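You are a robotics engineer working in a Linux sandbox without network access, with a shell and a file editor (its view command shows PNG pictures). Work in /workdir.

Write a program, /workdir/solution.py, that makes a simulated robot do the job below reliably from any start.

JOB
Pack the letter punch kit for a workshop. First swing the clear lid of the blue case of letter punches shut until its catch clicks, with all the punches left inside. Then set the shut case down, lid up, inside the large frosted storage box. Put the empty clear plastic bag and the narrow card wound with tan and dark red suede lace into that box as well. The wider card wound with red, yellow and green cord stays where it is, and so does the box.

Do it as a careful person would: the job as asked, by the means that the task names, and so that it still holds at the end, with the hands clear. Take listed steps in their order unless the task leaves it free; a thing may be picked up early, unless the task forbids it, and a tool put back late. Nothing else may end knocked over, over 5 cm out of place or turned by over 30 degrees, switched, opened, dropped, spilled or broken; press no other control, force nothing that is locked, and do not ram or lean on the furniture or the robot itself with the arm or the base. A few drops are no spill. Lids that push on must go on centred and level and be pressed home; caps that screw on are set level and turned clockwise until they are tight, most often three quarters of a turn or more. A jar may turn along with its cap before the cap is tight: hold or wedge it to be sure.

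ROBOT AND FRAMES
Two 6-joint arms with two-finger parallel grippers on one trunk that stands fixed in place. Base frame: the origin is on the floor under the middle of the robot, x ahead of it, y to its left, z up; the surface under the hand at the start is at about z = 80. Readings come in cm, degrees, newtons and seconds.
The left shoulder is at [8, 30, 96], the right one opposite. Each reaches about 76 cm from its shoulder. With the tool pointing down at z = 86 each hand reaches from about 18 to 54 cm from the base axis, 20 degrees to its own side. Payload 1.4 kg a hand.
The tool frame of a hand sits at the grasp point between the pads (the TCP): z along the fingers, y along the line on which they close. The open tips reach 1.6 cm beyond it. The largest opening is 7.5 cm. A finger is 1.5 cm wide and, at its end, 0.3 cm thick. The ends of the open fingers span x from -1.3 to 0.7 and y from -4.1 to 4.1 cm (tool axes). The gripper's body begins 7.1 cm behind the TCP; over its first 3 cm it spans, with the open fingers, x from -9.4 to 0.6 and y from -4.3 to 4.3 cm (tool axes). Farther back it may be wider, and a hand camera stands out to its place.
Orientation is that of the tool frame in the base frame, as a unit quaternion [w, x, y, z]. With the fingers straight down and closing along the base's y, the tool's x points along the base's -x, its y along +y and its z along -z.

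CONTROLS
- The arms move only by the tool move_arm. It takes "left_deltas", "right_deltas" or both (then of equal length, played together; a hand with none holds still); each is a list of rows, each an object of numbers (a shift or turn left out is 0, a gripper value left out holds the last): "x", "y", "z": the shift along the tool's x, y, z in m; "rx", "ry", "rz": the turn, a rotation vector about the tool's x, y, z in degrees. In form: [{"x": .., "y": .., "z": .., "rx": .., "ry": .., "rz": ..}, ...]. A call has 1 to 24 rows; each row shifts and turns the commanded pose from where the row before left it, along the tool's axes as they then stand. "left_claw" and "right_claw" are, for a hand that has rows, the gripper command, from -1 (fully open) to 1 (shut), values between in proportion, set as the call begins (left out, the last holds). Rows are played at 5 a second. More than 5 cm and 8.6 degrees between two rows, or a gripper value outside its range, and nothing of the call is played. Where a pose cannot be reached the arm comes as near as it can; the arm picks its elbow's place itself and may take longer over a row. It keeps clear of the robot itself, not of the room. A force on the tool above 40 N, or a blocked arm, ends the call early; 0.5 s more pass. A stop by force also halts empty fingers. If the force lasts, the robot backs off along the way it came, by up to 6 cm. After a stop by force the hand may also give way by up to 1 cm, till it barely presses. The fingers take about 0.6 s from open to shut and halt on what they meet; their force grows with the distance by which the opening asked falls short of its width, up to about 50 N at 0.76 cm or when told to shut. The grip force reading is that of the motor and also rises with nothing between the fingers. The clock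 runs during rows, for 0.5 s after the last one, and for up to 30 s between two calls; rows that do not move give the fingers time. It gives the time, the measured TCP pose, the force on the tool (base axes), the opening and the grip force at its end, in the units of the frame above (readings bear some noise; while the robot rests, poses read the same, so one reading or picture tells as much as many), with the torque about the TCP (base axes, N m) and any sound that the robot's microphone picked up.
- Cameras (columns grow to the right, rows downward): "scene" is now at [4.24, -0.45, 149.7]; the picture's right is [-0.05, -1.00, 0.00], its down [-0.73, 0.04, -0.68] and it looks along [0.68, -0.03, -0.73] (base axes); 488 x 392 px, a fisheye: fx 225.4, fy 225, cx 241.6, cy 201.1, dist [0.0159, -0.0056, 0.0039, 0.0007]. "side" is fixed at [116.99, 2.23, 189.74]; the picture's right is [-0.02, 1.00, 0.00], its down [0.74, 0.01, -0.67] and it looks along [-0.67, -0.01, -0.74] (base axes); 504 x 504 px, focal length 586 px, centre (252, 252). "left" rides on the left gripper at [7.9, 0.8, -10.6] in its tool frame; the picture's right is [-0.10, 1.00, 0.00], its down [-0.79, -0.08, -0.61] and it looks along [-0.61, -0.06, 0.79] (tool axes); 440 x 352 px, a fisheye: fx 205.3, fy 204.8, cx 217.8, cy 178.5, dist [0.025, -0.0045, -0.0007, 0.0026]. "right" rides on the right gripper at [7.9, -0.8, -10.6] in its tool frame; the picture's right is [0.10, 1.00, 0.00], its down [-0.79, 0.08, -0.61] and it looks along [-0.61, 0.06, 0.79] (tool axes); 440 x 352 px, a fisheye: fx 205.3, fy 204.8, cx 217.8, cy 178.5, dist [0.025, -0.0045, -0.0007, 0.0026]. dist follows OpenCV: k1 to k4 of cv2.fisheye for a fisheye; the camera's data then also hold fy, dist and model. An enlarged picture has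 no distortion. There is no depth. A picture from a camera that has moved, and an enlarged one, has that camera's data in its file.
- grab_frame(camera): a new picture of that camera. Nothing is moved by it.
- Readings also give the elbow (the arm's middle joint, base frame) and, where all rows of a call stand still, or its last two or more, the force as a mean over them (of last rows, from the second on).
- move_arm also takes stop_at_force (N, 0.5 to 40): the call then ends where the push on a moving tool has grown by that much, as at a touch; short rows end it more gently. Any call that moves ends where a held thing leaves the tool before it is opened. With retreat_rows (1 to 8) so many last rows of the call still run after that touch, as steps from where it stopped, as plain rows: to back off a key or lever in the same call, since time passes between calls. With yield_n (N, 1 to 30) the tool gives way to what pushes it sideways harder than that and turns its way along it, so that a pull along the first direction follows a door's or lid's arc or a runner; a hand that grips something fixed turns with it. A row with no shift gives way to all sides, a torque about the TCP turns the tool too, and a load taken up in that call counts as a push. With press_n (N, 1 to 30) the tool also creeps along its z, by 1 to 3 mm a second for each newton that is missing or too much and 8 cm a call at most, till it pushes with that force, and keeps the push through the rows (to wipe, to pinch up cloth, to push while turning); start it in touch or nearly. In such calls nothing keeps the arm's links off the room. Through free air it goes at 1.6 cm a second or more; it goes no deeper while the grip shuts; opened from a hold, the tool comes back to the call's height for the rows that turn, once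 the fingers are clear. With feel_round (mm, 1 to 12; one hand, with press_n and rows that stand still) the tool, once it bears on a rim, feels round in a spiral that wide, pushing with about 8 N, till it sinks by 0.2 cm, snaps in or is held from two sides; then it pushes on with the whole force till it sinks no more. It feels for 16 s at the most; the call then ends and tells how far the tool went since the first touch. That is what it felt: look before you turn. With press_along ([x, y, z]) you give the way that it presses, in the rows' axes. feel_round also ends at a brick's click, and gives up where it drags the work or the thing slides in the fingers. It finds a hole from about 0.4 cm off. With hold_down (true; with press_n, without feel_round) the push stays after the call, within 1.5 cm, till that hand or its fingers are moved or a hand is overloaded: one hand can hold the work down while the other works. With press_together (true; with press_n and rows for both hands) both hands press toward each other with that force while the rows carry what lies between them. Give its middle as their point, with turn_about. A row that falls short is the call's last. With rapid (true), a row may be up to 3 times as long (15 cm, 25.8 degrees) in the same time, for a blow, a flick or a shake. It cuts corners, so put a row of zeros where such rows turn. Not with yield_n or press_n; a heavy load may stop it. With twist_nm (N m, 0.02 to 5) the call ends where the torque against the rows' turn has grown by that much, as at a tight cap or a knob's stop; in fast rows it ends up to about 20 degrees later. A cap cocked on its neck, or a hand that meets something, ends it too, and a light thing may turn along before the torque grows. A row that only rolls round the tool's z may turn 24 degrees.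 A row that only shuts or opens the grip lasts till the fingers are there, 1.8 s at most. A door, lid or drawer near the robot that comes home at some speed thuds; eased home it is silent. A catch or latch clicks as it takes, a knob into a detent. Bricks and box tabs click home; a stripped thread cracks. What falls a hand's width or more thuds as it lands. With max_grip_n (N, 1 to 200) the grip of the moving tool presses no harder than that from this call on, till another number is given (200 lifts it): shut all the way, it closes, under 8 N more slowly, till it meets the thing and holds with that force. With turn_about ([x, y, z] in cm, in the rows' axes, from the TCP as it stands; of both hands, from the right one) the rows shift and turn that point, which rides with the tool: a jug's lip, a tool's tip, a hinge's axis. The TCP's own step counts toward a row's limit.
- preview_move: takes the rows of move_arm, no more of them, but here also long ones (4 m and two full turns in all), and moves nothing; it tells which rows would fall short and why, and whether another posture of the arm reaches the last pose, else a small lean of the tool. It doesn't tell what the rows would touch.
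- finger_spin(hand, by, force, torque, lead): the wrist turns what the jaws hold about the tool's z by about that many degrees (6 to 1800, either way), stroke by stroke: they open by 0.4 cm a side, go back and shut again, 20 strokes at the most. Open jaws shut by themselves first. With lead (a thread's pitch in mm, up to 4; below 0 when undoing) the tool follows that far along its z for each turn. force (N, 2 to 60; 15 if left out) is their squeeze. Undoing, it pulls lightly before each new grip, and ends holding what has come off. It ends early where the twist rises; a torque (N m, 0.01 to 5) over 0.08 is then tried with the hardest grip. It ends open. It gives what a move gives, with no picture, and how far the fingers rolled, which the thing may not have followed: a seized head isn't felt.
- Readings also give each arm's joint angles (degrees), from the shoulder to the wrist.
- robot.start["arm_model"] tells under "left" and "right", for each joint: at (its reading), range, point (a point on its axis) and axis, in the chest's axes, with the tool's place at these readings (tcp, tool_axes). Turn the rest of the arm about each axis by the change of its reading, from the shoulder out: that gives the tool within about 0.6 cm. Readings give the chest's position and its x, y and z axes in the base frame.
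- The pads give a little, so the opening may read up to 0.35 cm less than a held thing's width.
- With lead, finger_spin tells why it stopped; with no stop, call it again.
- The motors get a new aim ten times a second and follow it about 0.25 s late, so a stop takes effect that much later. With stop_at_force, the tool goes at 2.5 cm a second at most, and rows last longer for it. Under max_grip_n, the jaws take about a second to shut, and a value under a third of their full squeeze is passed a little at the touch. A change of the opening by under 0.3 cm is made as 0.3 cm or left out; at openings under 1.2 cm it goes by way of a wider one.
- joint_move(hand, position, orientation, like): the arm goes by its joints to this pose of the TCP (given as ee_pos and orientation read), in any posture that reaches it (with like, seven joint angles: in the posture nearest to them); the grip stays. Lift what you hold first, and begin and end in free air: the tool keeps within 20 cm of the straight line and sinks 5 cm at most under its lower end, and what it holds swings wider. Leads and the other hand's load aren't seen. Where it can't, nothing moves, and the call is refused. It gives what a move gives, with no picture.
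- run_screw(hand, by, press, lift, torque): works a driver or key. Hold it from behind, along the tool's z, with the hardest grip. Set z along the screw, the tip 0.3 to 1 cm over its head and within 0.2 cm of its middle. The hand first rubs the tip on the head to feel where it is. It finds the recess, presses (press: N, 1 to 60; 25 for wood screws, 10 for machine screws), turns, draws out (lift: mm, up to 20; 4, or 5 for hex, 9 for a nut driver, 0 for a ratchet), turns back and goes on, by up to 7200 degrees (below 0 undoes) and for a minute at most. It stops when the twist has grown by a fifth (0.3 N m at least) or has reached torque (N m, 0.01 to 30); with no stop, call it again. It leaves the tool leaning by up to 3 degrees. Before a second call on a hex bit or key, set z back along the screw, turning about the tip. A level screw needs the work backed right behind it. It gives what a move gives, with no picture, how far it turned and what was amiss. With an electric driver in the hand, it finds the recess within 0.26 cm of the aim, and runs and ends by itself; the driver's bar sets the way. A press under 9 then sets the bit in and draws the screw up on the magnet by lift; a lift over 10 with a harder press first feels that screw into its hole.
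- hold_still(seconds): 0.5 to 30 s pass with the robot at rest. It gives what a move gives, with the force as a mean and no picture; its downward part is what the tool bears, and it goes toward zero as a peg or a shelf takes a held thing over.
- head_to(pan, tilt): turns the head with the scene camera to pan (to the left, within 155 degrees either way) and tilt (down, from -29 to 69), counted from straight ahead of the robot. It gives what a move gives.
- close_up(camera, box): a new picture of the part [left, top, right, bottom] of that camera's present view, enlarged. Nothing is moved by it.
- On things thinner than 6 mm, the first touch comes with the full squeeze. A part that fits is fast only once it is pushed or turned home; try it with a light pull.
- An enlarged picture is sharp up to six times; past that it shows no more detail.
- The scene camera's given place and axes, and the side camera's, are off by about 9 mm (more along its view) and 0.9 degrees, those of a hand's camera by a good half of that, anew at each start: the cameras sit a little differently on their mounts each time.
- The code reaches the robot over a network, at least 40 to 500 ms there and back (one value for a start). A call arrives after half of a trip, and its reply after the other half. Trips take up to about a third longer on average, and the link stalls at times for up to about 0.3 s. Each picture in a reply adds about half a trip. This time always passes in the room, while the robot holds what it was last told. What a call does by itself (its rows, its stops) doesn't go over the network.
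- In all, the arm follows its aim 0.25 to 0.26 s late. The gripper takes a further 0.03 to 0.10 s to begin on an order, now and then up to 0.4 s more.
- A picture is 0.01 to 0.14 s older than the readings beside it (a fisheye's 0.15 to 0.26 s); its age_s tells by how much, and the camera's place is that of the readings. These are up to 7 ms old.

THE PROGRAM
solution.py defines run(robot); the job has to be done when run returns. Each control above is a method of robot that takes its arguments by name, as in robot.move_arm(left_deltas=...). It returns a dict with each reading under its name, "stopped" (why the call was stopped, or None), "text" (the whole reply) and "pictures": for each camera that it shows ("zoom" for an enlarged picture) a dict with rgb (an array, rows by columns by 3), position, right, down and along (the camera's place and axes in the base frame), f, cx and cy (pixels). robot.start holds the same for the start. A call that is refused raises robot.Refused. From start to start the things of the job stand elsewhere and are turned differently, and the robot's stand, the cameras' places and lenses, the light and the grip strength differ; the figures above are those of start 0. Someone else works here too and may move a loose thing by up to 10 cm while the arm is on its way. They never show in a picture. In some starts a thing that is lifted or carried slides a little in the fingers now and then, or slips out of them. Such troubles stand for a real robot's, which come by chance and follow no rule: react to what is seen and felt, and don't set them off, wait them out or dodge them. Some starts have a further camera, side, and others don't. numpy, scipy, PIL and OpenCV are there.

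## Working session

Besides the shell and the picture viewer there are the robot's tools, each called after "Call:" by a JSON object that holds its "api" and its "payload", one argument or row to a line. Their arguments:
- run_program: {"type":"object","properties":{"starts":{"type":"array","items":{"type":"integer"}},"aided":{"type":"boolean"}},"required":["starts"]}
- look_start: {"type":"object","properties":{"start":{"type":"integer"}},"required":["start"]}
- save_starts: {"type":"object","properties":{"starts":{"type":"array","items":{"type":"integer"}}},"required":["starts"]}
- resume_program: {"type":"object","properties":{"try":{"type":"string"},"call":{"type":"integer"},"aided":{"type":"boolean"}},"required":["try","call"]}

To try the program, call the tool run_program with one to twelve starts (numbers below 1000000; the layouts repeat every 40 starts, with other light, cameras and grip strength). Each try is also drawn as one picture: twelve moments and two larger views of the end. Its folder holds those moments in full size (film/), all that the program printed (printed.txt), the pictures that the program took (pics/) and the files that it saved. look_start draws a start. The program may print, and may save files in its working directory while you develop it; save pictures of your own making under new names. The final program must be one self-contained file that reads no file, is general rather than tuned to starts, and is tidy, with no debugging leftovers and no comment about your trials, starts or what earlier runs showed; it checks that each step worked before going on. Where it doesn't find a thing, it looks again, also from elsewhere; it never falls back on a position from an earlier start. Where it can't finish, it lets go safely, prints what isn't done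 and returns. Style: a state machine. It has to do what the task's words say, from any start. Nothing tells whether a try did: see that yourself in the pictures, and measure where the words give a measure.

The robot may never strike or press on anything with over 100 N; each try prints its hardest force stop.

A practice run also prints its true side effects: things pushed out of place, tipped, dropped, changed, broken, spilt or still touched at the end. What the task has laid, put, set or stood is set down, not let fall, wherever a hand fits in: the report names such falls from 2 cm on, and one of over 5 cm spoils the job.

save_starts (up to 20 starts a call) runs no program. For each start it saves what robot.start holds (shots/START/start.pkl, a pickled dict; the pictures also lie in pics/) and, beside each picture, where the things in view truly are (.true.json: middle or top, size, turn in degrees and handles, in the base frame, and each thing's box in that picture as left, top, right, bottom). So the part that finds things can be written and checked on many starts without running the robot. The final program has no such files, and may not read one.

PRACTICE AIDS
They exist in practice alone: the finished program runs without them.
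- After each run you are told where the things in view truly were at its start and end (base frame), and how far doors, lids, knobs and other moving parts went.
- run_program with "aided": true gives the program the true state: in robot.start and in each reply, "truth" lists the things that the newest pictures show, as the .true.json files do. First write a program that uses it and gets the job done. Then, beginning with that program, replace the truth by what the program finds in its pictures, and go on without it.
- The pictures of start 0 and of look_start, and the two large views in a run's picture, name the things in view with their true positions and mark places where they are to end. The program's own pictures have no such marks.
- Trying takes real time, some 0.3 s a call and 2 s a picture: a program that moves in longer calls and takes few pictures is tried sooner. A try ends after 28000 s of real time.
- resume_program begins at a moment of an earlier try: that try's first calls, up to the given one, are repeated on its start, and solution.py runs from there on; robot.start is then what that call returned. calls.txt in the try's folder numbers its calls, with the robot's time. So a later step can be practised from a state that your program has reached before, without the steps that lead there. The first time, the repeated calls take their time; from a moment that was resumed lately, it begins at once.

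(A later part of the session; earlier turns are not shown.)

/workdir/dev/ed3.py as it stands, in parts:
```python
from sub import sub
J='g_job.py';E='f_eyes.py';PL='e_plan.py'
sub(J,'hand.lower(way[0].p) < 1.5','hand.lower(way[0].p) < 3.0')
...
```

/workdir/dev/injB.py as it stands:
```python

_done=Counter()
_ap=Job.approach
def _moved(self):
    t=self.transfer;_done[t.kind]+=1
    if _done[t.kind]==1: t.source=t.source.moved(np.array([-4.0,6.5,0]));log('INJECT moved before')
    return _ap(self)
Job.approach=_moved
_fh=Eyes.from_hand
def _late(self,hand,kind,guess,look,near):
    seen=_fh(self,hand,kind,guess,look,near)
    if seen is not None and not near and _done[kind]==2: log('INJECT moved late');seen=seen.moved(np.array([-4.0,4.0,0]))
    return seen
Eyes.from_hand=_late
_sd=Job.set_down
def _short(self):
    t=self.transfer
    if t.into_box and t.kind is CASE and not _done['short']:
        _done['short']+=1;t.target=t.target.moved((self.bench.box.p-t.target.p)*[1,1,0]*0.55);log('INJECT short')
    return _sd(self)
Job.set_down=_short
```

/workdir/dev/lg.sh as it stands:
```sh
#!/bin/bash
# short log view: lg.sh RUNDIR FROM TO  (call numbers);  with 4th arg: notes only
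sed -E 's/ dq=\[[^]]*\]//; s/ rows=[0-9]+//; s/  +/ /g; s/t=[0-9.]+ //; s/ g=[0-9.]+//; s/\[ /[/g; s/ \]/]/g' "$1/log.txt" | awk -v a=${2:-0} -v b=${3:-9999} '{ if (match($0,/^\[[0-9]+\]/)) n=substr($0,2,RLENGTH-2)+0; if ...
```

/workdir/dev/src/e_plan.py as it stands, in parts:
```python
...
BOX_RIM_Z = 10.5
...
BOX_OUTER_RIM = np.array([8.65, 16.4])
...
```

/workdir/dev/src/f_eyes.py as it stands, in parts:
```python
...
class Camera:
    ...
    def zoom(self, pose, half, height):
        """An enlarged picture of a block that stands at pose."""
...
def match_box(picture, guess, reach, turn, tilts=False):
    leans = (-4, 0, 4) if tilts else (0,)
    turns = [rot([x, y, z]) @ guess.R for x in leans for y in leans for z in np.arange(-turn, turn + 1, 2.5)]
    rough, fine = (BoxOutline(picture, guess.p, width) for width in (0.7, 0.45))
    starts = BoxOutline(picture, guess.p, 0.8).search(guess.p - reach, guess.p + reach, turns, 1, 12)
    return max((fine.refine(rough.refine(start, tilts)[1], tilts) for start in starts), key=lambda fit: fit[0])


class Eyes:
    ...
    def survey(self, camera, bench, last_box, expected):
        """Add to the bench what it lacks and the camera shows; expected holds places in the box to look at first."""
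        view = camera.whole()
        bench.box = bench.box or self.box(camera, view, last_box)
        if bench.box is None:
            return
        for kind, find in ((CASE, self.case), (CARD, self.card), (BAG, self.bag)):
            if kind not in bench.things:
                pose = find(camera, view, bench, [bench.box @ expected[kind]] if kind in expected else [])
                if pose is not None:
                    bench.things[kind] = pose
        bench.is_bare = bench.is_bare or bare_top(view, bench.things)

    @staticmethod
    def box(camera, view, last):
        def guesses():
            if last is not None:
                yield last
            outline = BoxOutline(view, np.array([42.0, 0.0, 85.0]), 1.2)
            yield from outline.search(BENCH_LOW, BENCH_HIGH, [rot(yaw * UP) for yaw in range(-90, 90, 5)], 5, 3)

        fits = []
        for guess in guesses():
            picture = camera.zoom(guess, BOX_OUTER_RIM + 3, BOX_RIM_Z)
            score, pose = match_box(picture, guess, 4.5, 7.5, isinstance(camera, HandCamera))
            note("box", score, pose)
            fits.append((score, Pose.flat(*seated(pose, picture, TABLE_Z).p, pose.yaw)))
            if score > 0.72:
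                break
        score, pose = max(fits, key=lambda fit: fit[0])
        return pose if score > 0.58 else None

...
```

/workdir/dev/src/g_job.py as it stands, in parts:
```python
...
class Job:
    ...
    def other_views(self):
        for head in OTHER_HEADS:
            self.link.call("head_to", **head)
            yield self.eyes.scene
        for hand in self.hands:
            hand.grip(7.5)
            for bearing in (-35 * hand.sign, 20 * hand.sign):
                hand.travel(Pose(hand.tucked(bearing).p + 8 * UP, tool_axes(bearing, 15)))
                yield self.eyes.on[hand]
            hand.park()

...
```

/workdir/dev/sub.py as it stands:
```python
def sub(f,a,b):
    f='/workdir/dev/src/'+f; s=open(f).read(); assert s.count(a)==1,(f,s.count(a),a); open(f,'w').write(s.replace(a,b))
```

Call:
{"api": "run_program", "payload": {
  "starts": [35,36,37],
  "aided": true
}}

```text
start 35: the program ran to its end; ended at 732 s after 401 calls; force stops 0; side effects: none; picture: runs/018_start35/film.png
truly, at the start (base frame, cm): punch case lid middle [44.1, 0.0, 85.7], turned to 105.0 degrees (shut 0.0, open 105.0); letter punch case middle [37.3, 0.0, 81.4], turned -90.0 degrees; frosted storage box top [36.9, -27.8, 80.3], turned -79.0 degrees; clear cord bag middle [37.5, 19.0, 81.2]; frosted storage box middle [36.9, -27.8, 85.2], turned -79.0 degrees; suede lace card middle [39.6, 31.5, 81.2], turned -101.0 degrees; letter punch middle [39.5, 7.5, 82.6], turned -90.0 degrees; letter punch middle [37.5, 7.5, 82.6], turned -90.0 degrees; letter punch middle [35.5, 7.5, 82.6], turned -90.0 degrees; letter punch middle [39.5, -7.5, 82.6], turned -90.0 degrees; letter punch middle [37.5, -7.5, 82.6], turned -90.0 degrees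; letter punch middle [35.5, -7.5, 82.6], turned -90.0 degrees; letter punch middle [39.5, 6.0, 82.6], turned -90.0 degrees; letter punch middle [37.5, 6.0, 82.6], turned -90.0 degrees; letter punch middle [35.5, 6.0, 82.6], turned -90.0 degrees; letter punch middle [39.5, -6.0, 82.6], turned -90.0 degrees
truly, at the end (base frame, cm): punch case lid middle [39.1, -33.4, 85.1], turned to -0.0 degrees (shut 0.0, open 105.0); letter punch case middle [38.9, -33.5, 81.8], turned -78.0 degrees; frosted storage box top [37.0, -27.7, 80.3], turned -79.0 degrees; clear cord bag middle [32.7, -18.2, 81.4]; frosted storage box middle [37.0, -27.7, 85.2], turned -79.0 degrees; suede lace card middle [36.0, -19.8, 82.3], turned 13.0 degrees; letter punch middle [38.6, -41.3, 83.0], turned -77.0 degrees; letter punch middle [38.3, -39.8, 83.0], turned -77.0 degrees; letter punch middle [38.0, -38.3, 83.0], turned -79.0 degrees; letter punch middle [37.7, -36.8, 83.0], turned -79.0 degrees; letter punch middle [37.4, -35.3, 83.0], turned -79.0 degrees; letter punch middle [40.7, -40.9, 83.0], turned -78.0 degrees; letter punch middle [40.4, -39.4, 83.0], turned -78.0 degrees; letter punch middle [40.1, -37.9, 83.0], turned -78.0 degrees; letter punch middle [42.6, -40.5, 83.0], turned -78.0 degrees; letter punch middle [42.3, -39.0, 83.0], turned -78.0 degrees
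truly, parts that move: punch case lid turns from 0 (shut) to 105 (open) degrees: 105 at the start, -0 to 105 on the way, -0 at the end
The kit is packed.

start 36: the program ran to its end; ended at 879 s after 412 calls; force stops 0; side effects: punch case was dropped, not set down; letter punch case was let fall 5 cm into its place; picture: runs/018_start36/film.png
truly, at the start (base frame, cm): punch case lid middle [49.1, 5.0, 85.7], turned to 105.0 degrees (shut 0.0, open 105.0); letter punch case middle [42.3, 5.0, 81.4], turned -90.0 degrees; frosted storage box top [45.2, -26.4, 80.3], turned 95.0 degrees; clear cord bag middle [42.5, 24.0, 81.2]; frosted storage box middle [45.2, -26.4, 85.2], turned 95.0 degrees; suede lace card middle [37.9, 49.1, 81.2], turned -125.0 degrees; letter punch middle [40.5, 12.5, 82.6], turned -90.0 degrees; letter punch middle [42.5, 12.5, 82.6], turned -90.0 degrees; letter punch middle [44.5, 12.5, 82.6], turned -90.0 degrees; letter punch middle [40.5, 11.0, 82.6], turned -90.0 degrees; letter punch middle [42.5, 11.0, 82.6], turned -90.0 degrees; letter punch middle [44.5, 11.0, 82.6], turned -90.0 degrees; letter punch middle [40.5, 9.5, 82.6], turned -90.0 degrees; letter punch middle [42.5, 9.5, 82.6], turned -90.0 degrees; letter punch middle [44.5, 9.5, 82.6], turned -90.0 degrees; letter punch middle [40.5, 8.0, 82.6], turned -90.0 degrees
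truly, at the end (base frame, cm): punch case lid middle [44.3, -20.4, 85.1], turned to -0.0 degrees (shut 0.0, open 105.0); letter punch case middle [44.1, -20.4, 81.8], turned -85.0 degrees; frosted storage box top [45.2, -26.4, 80.3], turned 95.0 degrees; clear cord bag middle [46.8, -34.9, 81.6]; frosted storage box middle [45.2, -26.4, 85.2], turned 95.0 degrees; suede lace card middle [49.9, -36.0, 82.8], turned 0.0 degrees
truly, parts that move: punch case lid turns from 0 (shut) to 105 (open) degrees: 105 at the start, -0 to 105 on the way, -0 at the end; coil winder crank turns from 0 (shut) to 360 (open) degrees: 0 at the start, 0 to 0 on the way, 0 at the end; copper wire reel turns from 0 (shut) to 360 (open) degrees: 0 at the start, 0 to 0 on the way, 0 at the end; punch guide turns from 0 (shut) to 100 (open) degrees: -0 at the start, -0 to -0 on the way, -0 at the end; spray bottle trigger turns from 0 (shut) to 20 (open) degrees: -0 at the start, -0 to -0 on the way, -0 at the end
Not done: the card was not seen in the box

start 37: the program ran to its end; ended at 929 s after 456 calls; force stops 0; side effects: none; picture: runs/018_start37/film.png
truly, at the start (base frame, cm): punch case lid middle [49.1, 5.0, 85.7], turned to 105.0 degrees (shut 0.0, open 105.0); letter punch case middle [42.3, 5.0, 81.4], turned -90.0 degrees; frosted storage box top [37.2, -22.7, 80.3], turned -86.0 degrees; clear cord bag middle [42.5, 24.0, 81.2]; frosted storage box middle [37.2, -22.7, 85.2], turned -86.0 degrees; suede lace card middle [48.4, 50.3, 81.2], turned -80.0 degrees; letter punch middle [40.5, 12.5, 82.6], turned -90.0 degrees; letter punch middle [42.5, 12.5, 82.6], turned -90.0 degrees; letter punch middle [44.5, 12.5, 82.6], turned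 -90.0 degrees; letter punch middle [40.5, 11.0, 82.6], turned -90.0 degrees; letter punch middle [42.5, 11.0, 82.6], turned -90.0 degrees; letter punch middle [44.5, 11.0, 82.6], turned -90.0 degrees; letter punch middle [40.5, 9.5, 82.6], turned -90.0 degrees; letter punch middle [42.5, 9.5, 82.6], turned -90.0 degrees; letter punch middle [44.5, 9.5, 82.6], turned -90.0 degrees; letter punch middle [40.5, 8.0, 82.6], turned -90.0 degrees
truly, at the end (base frame, cm): punch case lid middle [36.7, -29.3, 85.1], turned to -0.0 degrees (shut 0.0, open 105.0); letter punch case middle [36.8, -29.2, 81.8], turned 104.0 degrees; frosted storage box top [37.3, -22.7, 80.3], turned -86.0 degrees; clear cord bag middle [37.8, -13.1, 82.1]; frosted storage box middle [37.3, -22.7, 85.2], turned -86.0 degrees; suede lace card middle [37.0, -15.4, 83.5], turned 7.0 degrees; letter punch middle [36.6, -37.0, 83.0], turned 104.0 degrees; letter punch middle [36.2, -35.5, 83.0], turned 104.0 degrees
truly, parts that move: punch case lid turns from 0 (shut) to 105 (open) degrees: 105 at the start, -0 to 105 on the way, -0 at the end; coil winder crank turns from 0 (shut) to 360 (open) degrees: 0 at the start, 0 to 0 on the way, 0 at the end; copper wire reel turns from 0 (shut) to 360 (open) degrees: 0 at the start, 0 to 0 on the way, 0 at the end; spray bottle trigger turns from 0 (shut) to 20 (open) degrees: -0 at the start, -0 to -0 on the way, -0 at the end; ultrasonic cleaner lid turns from 0 (shut) to 98 (open) degrees: -0 at the start, -0 to -0 on the way, -0 at the end
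Not done: the card was not seen in the box
```

```bash
cd /workdir; for s in 35 36 37; do echo "=== $s"; W=210 dev/lg.sh runs/018_start$s 0 60 n | grep -E "SEARCH gives|^ > box" | head -9; W=150 dev/lg.sh runs/018_start$s 60 999 n | grep -A14 "INJECT drop" | grep -vE "^ > (box|align|hand label|hand wide|bag|film|hand box) " | grep -vE "^== (ALIGN|CARRY|RELEASE|LIFT|SET_DOWN|SIGHT_BOX|SURVEY|RECOVER)"; done
```

```text
=== 35
 > box 0.94 <34.81 -28.01 81.01 y11.1>
 > box 0.48 <40.03 -51.84 78.89 y11.1 t[4. 3.]>
 > box 0.49 <37.49 -39.08 78.02 y11.4 t[3.5 4.4]>
 > box 0.60 <34.52 -24.38 78.95 y11.2 t[2.9 3.2]>
SEARCH gives <33.94 -22.83 80.00 y11.2> {'case': '<35.04 1.96 80.00 y-179.5>', 'card': '<37.41 32.72 80.00 y-100.3>', 'bag': '<35.50 20.16 80.00 y0.0>'}
 > box 0.65 <34.78 -26.12 80.77 y11.2>
 > box 0.94 <34.96 -28.04 81.24 y11.1>
INJECT drop
[147] TRUTH LID [[36.2, -23.6, 85.1], -0.0] CASE [[36.4, -23.6, 81.8], 100.0, 0]
 > case 0.42 <33.53 -23.16 80.00 y-5.8> 0.78 <34.79 -24.51 80.00 y-168.3> 0.79
 > card 0.70 <38.05 31.18 80.00 y-101.4>
 > plan case 1.54 1.54
== APPROACH case right src [34.8 -24.5 80.] -168 tgt [36.8 -34.9 80.3] 11 box tilt 20
 > hand case 0.86 <36.43 -22.55 80.05 y-167.3>
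--
INJECT drop
[244] TRUTH BAG [[34.8, -19.1, 83.4], 87.3]
 > case 0.24 <41.16 -36.13 80.30 y170.0> 0.75 <38.04 -34.36 80.30 y11.6> 0.84
 > card 0.70 <38.05 31.18 80.00 y-101.3>
 > plan bag 0.87 0.87
== APPROACH bag right src [34.9 -22. 80.3] 15 tgt [34.1 -20.9 80.3] 11 box tilt 20
--
INJECT drop
[351] TRUTH BAG [[32.4, -18.7, 81.6], 84.1] CARD [[36.7, -18.9, 82.2], 9.0, 18]
 > case 0.24 <34.25 -30.78 80.30 y-10.4> 0.76 <38.05 -34.35 80.30 y11.5> 0.84
 > card 0.65 <35.54 -19.93 80.00 y15.6>
 > plan card -0.10 -0.10
== APPROACH card right src [35.5 -19.9 80.] 16 tgt [34. -19.8 80.3] 16 box tilt 20
 > hand card 0.65 <37.17 -17.60 79.76 y14.7>
=== 36
 > box 1.07 <44.13 -27.19 81.21 y5.2>
 > box 0.33 <30.49 -8.78 79.50 y-91.4 t[-2.9 -4.3]>
 > box 0.35 <32.18 -0.28 79.00 y-90.8 t[1.3 -3.9]>
 > box 0.63 <22.40 -26.06 77.81 y-1.4 t[-2.9 7.1]>
SEARCH gives <22.10 -22.78 80.00 y-1.4> {'case': '<43.27 2.49 80.00 y2.4>', 'bag': '<42.04 21.49 80.00 y0.0>'}
SEARCH gives <22.10 -22.78 80.00 y-1.4> {'case': '<43.27 2.49 80.00 y2.4>', 'bag': '<42.04 21.49 80.00 y0.0>', 'card': '<38.55 48.50 80.00 y-122.4>'}
INJECT drop
[128] TRUTH LID [[44.1, -22.5, 85.1], -0.0] CASE [[44.0, -22.6, 81.8], -85.0, 0]
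 > case 0.28 <42.54 -29.44 80.00 y73.7> 0.84 <44.33 -24.01 80.00 y5.2> 0.89
 > card 0.72 <36.92 46.72 80.00 y-121.9>
 > plan case 1.17 1.17
== APPROACH case right src [44.3 -24. 80.] 5 tgt [44.5 -21.2 80.3] 5 box tilt 20
 > hand case 0.86 <44.40 -22.46 80.06 y6.4>
--
INJECT drop
[253] TRUTH BAG [[46.6, -35.1, 81.9], 85.7]
 > case 0.26 <42.60 -15.71 80.30 y-92.0> 0.84 <44.25 -21.72 80.30 y5.0> 0.90
 > card 0.72 <36.93 46.70 80.00 y-121.9>
 > plan bag 0.23 0.23
== APPROACH bag right src [47.2 -36.4 80.3] 15 tgt [45.8 -36.6 80.3] 5 box tilt 5
--
INJECT drop
[360] TRUTH BAG [[46.8, -34.9, 81.6], 85.3] CARD [[49.9, -36.0, 82.8], 0.0, 39]
 > case 0.26 <42.63 -15.73 80.30 y-92.2> 0.84 <44.26 -21.72 80.30 y5.0> 0.88
 > card 0.46 <49.97 -38.47 80.00 y23.2>
 > card 0.42 <54.76 23.52 80.00 y-89.9>
 > card 0.43 <54.74 36.77 80.00 y-90.7>
== SEARCH
 > card 0.44 <50.62 -38.72 80.00 y22.9>
 > card 0.41 <55.76 14.22 80.00 y-88.6>
 > card 0.42 <22.77 68.41 80.00 y48.7>
=== 37
 > box 0.96 <37.43 -22.02 80.17 y2.9>
 > box 0.48 <26.06 -18.89 77.81 y1.0 t[-3.8 4.6]>
 > box 0.50 <25.49 2.38 78.71 y0.9 t[-3.2 4.8]>
 > box 0.39 <33.24 -0.12 79.03 y-88.0 t[0.3 -1.3]>
SEARCH gives None {}
 > box 0.35 <36.43 15.49 80.48 y1.3 t[3.6 -3.3]>
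 > box 0.37 <35.83 12.78 80.77 y1.7 t[4.8 -10.3]>
 > box 0.30 <66.13 62.76 79.63 y2.2 t[2.2 0.8]>
SEARCH gives None {}
INJECT drop
[177] TRUTH LID [[36.1, -19.1, 85.1], -0.0] CASE [[36.3, -19.0, 81.8], 95.0, 0]
 > case 0.43 <35.08 -19.02 80.00 y-8.7> 0.77 <35.29 -18.69 80.00 y-178.7> 0.59
 > card 0.65 <49.13 50.15 80.00 y-81.1>
 > plan case -0.13 -0.13
== APPROACH case right src [35.3 -18.7 80.] -179 tgt [37.6 -28.7 80.3] -177 box tilt 15
 > hand case 0.84 <35.94 -19.02 79.74 y-174.6>
--
INJECT drop
[299] TRUTH BAG [[37.6, -14.4, 82.4], 85.7]
 > case 0.45 <36.36 -28.48 80.30 y-11.2> 0.76 <36.80 -28.40 80.30 y-178.2> 0.50
 > card 0.65 <49.12 50.14 80.00 y-81.0>
 > plan bag 0.64 0.64
== APPROACH bag right src [37.8 -14. 80.3] 0 tgt [36.9 -13.3 80.3] 3 box tilt 0
--
INJECT drop
[404] TRUTH BAG [[37.8, -13.1, 82.1], 85.3] CARD [[37.0, -15.4, 83.5], 7.0, 25]
 > case 0.38 <35.13 -26.14 80.30 y-10.2> 0.79 <36.25 -28.88 80.30 y-164.6> 0.71
 > card 0.51 <37.51 -15.40 80.00 y-12.9>
 > card 0.49 <36.08 -22.80 80.00 y-176.9>
 > card 0.46 <55.03 -28.36 80.00 y-88.7>
== SEARCH
 > card 0.49 <36.89 -15.36 80.00 y-13.2>
 > card 0.39 <61.69 39.89 80.00 y176.4>
 > card 0.49 <35.45 -22.65 80.00 y-175.1>
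```

```bash
cd /workdir/dev; cat > ed5.py <<'EOF'
from sub import sub
E='f_eyes.py'
sub(E,'''        bench.box = bench.box or self.box(camera, view, last_box)
        if bench.box is None:
            return
''','''        if bench.box is None and camera is self.scene:
            bench.box = self.box(view, last_box)
        if bench.box is None:
            return
''')
sub(E,'''    @staticmethod
    def box(camera, view, last):''','''    def box(self, view, last):''')
sub(E,'''            picture = camera.zoom(guess, BOX_OUTER_RIM + 3, BOX_RIM_Z)
            score, pose = match_box(picture, guess, 4.5, 7.5, isinstance(camera, HandCamera))''',
'''            picture = self.scene.zoom(guess, BOX_OUTER_RIM + 3, BOX_RIM_Z)
            score, pose = match_box(picture, guess, 4.5, 7.5)''')
sub('g_job.py','''            yield self.eyes.scene
        for hand in self.hands:
''','''            yield self.eyes.scene
        for hand in self.hands if self.bench.box is not None else ():
''')
EOF
python3 ed5.py; ./build.sh dbg.py injB.py; cd /workdir; grep -h "^   > box [0-9]" runs/01[67]_*/log.txt | awk '{print $3}' | sort -n | uniq -c | head -12 | tr '\n' ';'; echo; for d in runs/01[67]_*; do grep "^   > card" $d/log.txt | tail -1 | awk '{printf "%s ",$3}'; done; echo;  grep -h "^   > hand box" runs/01[67]_*/log.txt | awk '{print $4}' | sort -n | head -12 | tr '\n' ' '
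```

```text
      1 0.26;      1 0.40;      2 0.69;      2 0.72;      3 0.74;      1 0.76;     15 0.77;      2 0.78;      1 0.79;      3 0.80;     12 0.81;      4 0.82;
0.68 0.61 0.66 0.65 0.65 0.59 0.65 0.67 0.64 0.64 0.62 0.50 0.70 0.71 0.67 0.69 0.51 0.60 0.60 0.74 0.59 0.66 0.54 0.63 
0.53 0.56 0.62 0.63 0.63 0.64 0.65 0.69 0.70 0.70 0.71 0.73 
```

Call:
{"api": "run_program", "payload": {
  "starts": [38,39,5],
  "aided": true
}}

```text
start 38: the program ran to its end; ended at 795 s after 397 calls; force stops 0; side effects: none; picture: runs/019_start38/film.png
truly, at the start (base frame, cm): punch case lid middle [54.1, 0.0, 85.7], turned to 105.0 degrees (shut 0.0, open 105.0); letter punch case middle [47.3, 0.0, 81.4], turned -90.0 degrees; frosted storage box top [48.7, -32.0, 80.3], turned -97.0 degrees; clear cord bag middle [47.5, 19.0, 81.2]; frosted storage box middle [48.7, -32.0, 85.2], turned -97.0 degrees; suede lace card middle [43.7, 38.8, 81.2], turned -39.0 degrees; letter punch middle [45.5, 7.5, 82.6], turned -90.0 degrees; letter punch middle [47.5, 7.5, 82.6], turned -90.0 degrees; letter punch middle [49.5, 7.5, 82.6], turned -90.0 degrees; letter punch middle [45.5, 6.0, 82.6], turned -90.0 degrees; letter punch middle [47.5, 6.0, 82.6], turned -90.0 degrees; letter punch middle [49.5, 6.0, 82.6], turned -90.0 degrees; letter punch middle [45.5, 4.5, 82.6], turned -90.0 degrees; letter punch middle [47.5, 4.5, 82.6], turned -90.0 degrees; letter punch middle [45.5, -7.5, 82.6], turned -90.0 degrees; letter punch middle [49.5, 4.5, 82.6], turned -90.0 degrees
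truly, at the end (base frame, cm): punch case lid middle [49.5, -25.4, 85.1], turned to -0.0 degrees (shut 0.0, open 105.0); letter punch case middle [49.7, -25.4, 81.8], turned 83.0 degrees; frosted storage box top [48.7, -32.0, 80.3], turned -97.0 degrees; clear cord bag middle [45.3, -42.7, 81.7]; frosted storage box middle [48.7, -32.0, 85.2], turned -97.0 degrees; suede lace card middle [47.6, -39.8, 81.8], turned 169.0 degrees
truly, parts that move: punch case lid turns from 0 (shut) to 105 (open) degrees: 105 at the start, 0 to 105 on the way, -0 at the end; coil winder crank turns from 0 (shut) to 360 (open) degrees: 0 at the start, 0 to 0 on the way, 0 at the end; copper wire reel turns from 0 (shut) to 360 (open) degrees: 0 at the start, 0 to 0 on the way, 0 at the end; ultrasonic cleaner start key slides from 0 (shut) to 2 (open) mm: -0 at the start, -0 to -0 on the way, -0 at the end
The kit is packed.

start 39: the program ran to its end; ended at 1014 s after 490 calls; force stops 0; side effects: punch case was dropped, not set down; letter punch case was let fall 12 cm into its place; picture: runs/019_start39/film.png
truly, at the start (base frame, cm): punch case lid middle [49.1, 5.0, 85.7], turned to 105.0 degrees (shut 0.0, open 105.0); letter punch case middle [42.3, 5.0, 81.4], turned -90.0 degrees; frosted storage box top [39.8, -25.3, 80.3], turned -88.0 degrees; clear cord bag middle [42.5, 24.0, 81.2]; frosted storage box middle [39.8, -25.3, 85.2], turned -88.0 degrees; suede lace card middle [37.9, 48.1, 81.2], turned -123.0 degrees; letter punch middle [40.5, 12.5, 82.6], turned -90.0 degrees; letter punch middle [42.5, 12.5, 82.6], turned -90.0 degrees; letter punch middle [44.5, 12.5, 82.6], turned -90.0 degrees; letter punch middle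 [40.5, 11.0, 82.6], turned -90.0 degrees; letter punch middle [42.5, 11.0, 82.6], turned -90.0 degrees; letter punch middle [44.5, 11.0, 82.6], turned -90.0 degrees; letter punch middle [40.5, 9.5, 82.6], turned -90.0 degrees; letter punch middle [42.5, 9.5, 82.6], turned -90.0 degrees; letter punch middle [44.5, 9.5, 82.6], turned -90.0 degrees; letter punch middle [40.5, 8.0, 82.6], turned -90.0 degrees
truly, at the end (base frame, cm): punch case lid middle [39.9, -19.3, 85.1], turned to -0.0 degrees (shut 0.0, open 105.0); letter punch case middle [39.7, -19.4, 81.8], turned -88.0 degrees; clear cord bag middle [42.9, -32.8, 80.9]; frosted storage box middle [39.8, -25.3, 85.2], turned -88.0 degrees; suede lace card middle [40.0, -34.1, 81.8], turned 178.0 degrees
truly, parts that move: punch case lid turns from 0 (shut) to 105 (open) degrees: 105 at the start, -0 to 105 on the way, -0 at the end; coil winder crank turns from 0 (shut) to 360 (open) degrees: 0 at the start, 0 to 0 on the way, 0 at the end; copper wire reel turns from 0 (shut) to 360 (open) degrees: 0 at the start, 0 to 0 on the way, 0 at the end; spray bottle trigger turns from 0 (shut) to 20 (open) degrees: -0 at the start, -0 to -0 on the way, -0 at the end
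The kit is packed.

start 5: the program ran to its end; ended at 784 s after 392 calls; force stops 0; side effects: none; picture: runs/019_start5/film.png
truly, at the start (base frame, cm): punch case lid middle [49.1, 5.0, 85.7], turned to 105.0 degrees (shut 0.0, open 105.0); letter punch case middle [42.3, 5.0, 81.4], turned -90.0 degrees; frosted storage box top [39.5, -27.2, 80.3], turned 106.0 degrees; clear cord bag middle [42.5, 24.0, 81.2]; frosted storage box middle [39.5, -27.2, 85.2], turned 106.0 degrees; suede lace card middle [38.3, 45.8, 81.2], turned -118.0 degrees; letter punch middle [40.5, 12.5, 82.6], turned -90.0 degrees; letter punch middle [42.5, 12.5, 82.6], turned -90.0 degrees; letter punch middle [44.5, 12.5, 82.6], turned -90.0 degrees; letter punch middle [40.5, 11.0, 82.6], turned -90.0 degrees; letter punch middle [42.5, 11.0, 82.6], turned -90.0 degrees; letter punch middle [44.5, 11.0, 82.6], turned -90.0 degrees; letter punch middle [40.5, 9.5, 82.6], turned -90.0 degrees; letter punch middle [42.5, 9.5, 82.6], turned -90.0 degrees; letter punch middle [44.5, 9.5, 82.6], turned -90.0 degrees; letter punch middle [40.5, 8.0, 82.6], turned -90.0 degrees
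truly, at the end (base frame, cm): punch case lid middle [37.5, -20.6, 85.1], turned to -0.0 degrees (shut 0.0, open 105.0); letter punch case middle [37.4, -20.7, 81.8], turned -73.0 degrees; frosted storage box top [39.5, -27.2, 80.3], turned 106.0 degrees; clear cord bag middle [45.1, -33.9, 81.0]; frosted storage box middle [39.5, -27.2, 85.2], turned 106.0 degrees; suede lace card middle [41.0, -35.8, 81.7], turned -167.0 degrees; letter punch middle [37.8, -28.4, 83.0], turned -74.0 degrees
truly, parts that move: punch case lid turns from 0 (shut) to 105 (open) degrees: 105 at the start, -0 to 105 on the way, -0 at the end; coil winder crank turns from 0 (shut) to 360 (open) degrees: 0 at the start, 0 to 0 on the way, 0 at the end; copper wire reel turns from 0 (shut) to 360 (open) degrees: 0 at the start, 0 to 0 on the way, 0 at the end; spray bottle trigger turns from 0 (shut) to 20 (open) degrees: -0 at the start, -0 to -0 on the way, -0 at the end
The kit is packed.
```

```bash
cd /workdir; W=200 dev/lg.sh runs/019_start39 40 300 n | grep -vE "^ > (box|align|hand wide|hand case|bag|film|card|hand box) " | grep -vE "^== (ALIGN|RELEASE|SIGHT_BOX|SURVEY|GRASP)" | grep -v "hand label" | head -64
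```

```text
 > case 0.36 <41.01 4.29 80.00 y25.0> 0.89 <43.58 6.06 80.00 y-0.6> 0.83
 > plan case 0.53 1.00
== APPROACH case left src [43.6 6.1 80.] -1 tgt [40. 6. 80.] 150 table tilt 15
INJECT moved before
== RECOVER
 > case 0.36 <41.00 4.29 80.00 y25.1> 0.89 <43.58 6.06 80.00 y-0.5> 0.83
 > plan case 0.53 1.00
== APPROACH case left src [43.6 6.1 80.] -1 tgt [40. 6. 80.] 150 table tilt 15
INJECT moved late
== RECOVER
 > case 0.36 <41.02 4.29 80.00 y25.3> 0.89 <43.59 6.06 80.00 y-0.6> 0.83
 > plan case 0.53 1.00
== APPROACH case left src [43.6 6.1 80.] -1 tgt [40. 6. 80.] 150 table tilt 30
 > grasped [-0.15 -0.03 2.59]
== LIFT
== CARRY
== SET_DOWN
 > set down [0.11 0.17 0.09]
[136] TRUTH LID [[39.6, 5.6, 84.7], -0.0] CASE [[39.8, 5.6, 81.4], 60.0, 0]
 > case 0.41 <39.78 8.78 80.00 y-43.1> 0.77 <40.42 7.25 80.00 y151.4> 0.86
 > plan case 1.52 1.52
== APPROACH case right src [40.4 7.2 80.] 151 tgt [40.3 -18.4 80.3] -177 box tilt 25
 > grasped [0.17 0.23 2.66]
== LIFT
[171] TRUTH LID [[39.0, 4.9, 99.4], 0.1] CASE [[39.0, 4.7, 96.1], 60.0, 5]
 > held 0.64 <-0.10 0.06 0.03 y-0.6 t[-1.1 0.9]>
== CARRY
[173] TRUTH LID [[40.3, -19.4, 100.5], 0.1] CASE [[40.2, -19.6, 97.2], 93.0, 6]
[175] TRUTH LID [[40.3, -19.5, 100.5], 0.1]
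 > held 0.57 <0.09 0.02 0.02 y0.3 t[-0. -0.9]>
== SET_DOWN
INJECT short
[179] TRUTH LID [[40.1, -24.7, 87.6], 0.1] CASE [[40.2, -24.7, 84.3], 93.0, 3]
 > held 0.57 <0.02 -0.07 0.05 y0.0 t[-0.5 -0.3]>
 > set down [0.09 -0.02 -0.02]
[193] TRUTH LID [[40.1, -22.9, 85.1], -0.0] CASE [[40.3, -22.9, 81.8], 92.0, 0]
 > case 0.45 <39.46 -22.52 80.30 y-10.8> 0.74 <39.51 -22.33 80.30 y179.4> 0.74
 > plan case 0.60 0.60
== APPROACH case right src [39.5 -22.3 80.3] 179 tgt [40.2 -18.4 80.3] 3 box tilt 5
 > grasped [0.2 -0.07 2.6]
== LIFT
[226] right p=[39.76, -22.5, 99.48] lag=[0. 0. 0.] [0. 0. 0.] F=[0.5, -0.3, -0.3] w=0.0 stopped in row 14 (right hand): the held thing left the tool; the commanded pose is now the measured one ['heard
== RECOVER
[231] TRUTH LID [[39.5, -21.9, 85.1], -0.0] CASE [[39.7, -21.9, 81.8], 93.0, 0]
 > case 0.44 <39.10 -21.70 80.00 y-9.9> 0.75 <39.11 -21.41 80.00 y179.8> 0.74
 > plan case 0.31 0.31
== APPROACH case right src [39.1 -21.4 80.] 180 tgt [40.2 -18.4 80.3] 3 box tilt 15
 > grasped [0.14 -0.15 2.46]
== LIFT
[267] TRUTH LID [[39.3, -21.7, 99.9], 0.1] CASE [[39.5, -21.9, 96.6], 92.0, 4]
 > held 0.57 <-0.09 -0.07 -0.25 y-0.0 t[1.7 2.2]>
== CARRY
[270] TRUTH LID [[39.3, -19.4, 100.7], 0.1] CASE [[38.9, -19.5, 97.5], -88.0, 5]
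[272] TRUTH LID [[39.4, -19.4, 100.7], 0.1] CASE [[38.9, -19.4, 97.5], -88.0, 5]
 > held 0.69 <-0.22 0.01 -0.29 y0.3 t[2.1 3.6]>
== SET_DOWN
[276] TRUTH LID [[39.3, -21.2, 87.7], 0.1] CASE [[39.1, -21.1, 84.5], -88.0, 2]
 > held 0.63 <0.05 -0.00 -0.01 y-0.1 t[1.3 -0.5]>
 > set down [0.42 -0.1 -0.26]
[290] TRUTH LID [[39.9, -19.3, 85.1], -0.0] CASE [[39.7, -19.4, 81.8], -88.0, 0]
 > case 0.27 <44.09 -20.99 80.30 y152.2> 0.82 <40.90 -19.09 80.30 y2.0> 0.88
 > plan bag -0.33 1.01
== APPROACH bag left src [43.5 25.2 80.] 0 tgt [40. 3. 80.] 75 table tilt 15
INJECT moved before
```

```bash
cd /workdir/dev; cat build.sh; wc -l src/*.py; ls; ls ../runs | tail -5
```

```text
#!/bin/bash
cat /workdir/dev/src/*.py "$@" > /workdir/solution.py; python3 -m py_compile /workdir/solution.py
   82 src/a_geometry.py
  269 src/b_arm.py
  178 src/c_picture.py
  155 src/d_things.py
  278 src/e_plan.py
  229 src/f_eyes.py
  347 src/g_job.py
 1538 total
aid.py
build.sh
cal1.py
cal2.py
core.py
dbg.py
e1.py
e2.py
e3.py
e4.py
e5.py
e6.py
e7.py
ed1.py
ed2.py
ed3.py
ed4.py
ed5.py
injA.py
injB.py
lg.sh
load.py
mk.sh
mont.py
moved.py
pm.py
reach.py
src
src_v1
src_v2
sub.py
summ.py
t_bagin.py
t_bare.py
t_box.py
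t_box0.py
t_box2.py
t_box3.py
t_box4.py
t_box5.py
t_c1.py
t_c2.py
t_c3.py
t_c4.py
t_c5.py
t_c6.py
t_c7.py
t_card.py
t_card0.py
t_film.py
t_fing.py
t_flip.py
t_grasp.py
t_hb0.py
t_hb1.py
t_hb2.py
t_hb3.py
t_hb4.py
t_hb5.py
t_hb6.py
t_hb6r.py
t_hbag.py
t_held.py
t_kin.py
t_lab2.py
t_label.py
t_plan.py
t_plan2.py
t_stale.py
t_top.py
t_v.py
view
018_start36
018_start37
019_start38
019_start39
019_start5
```

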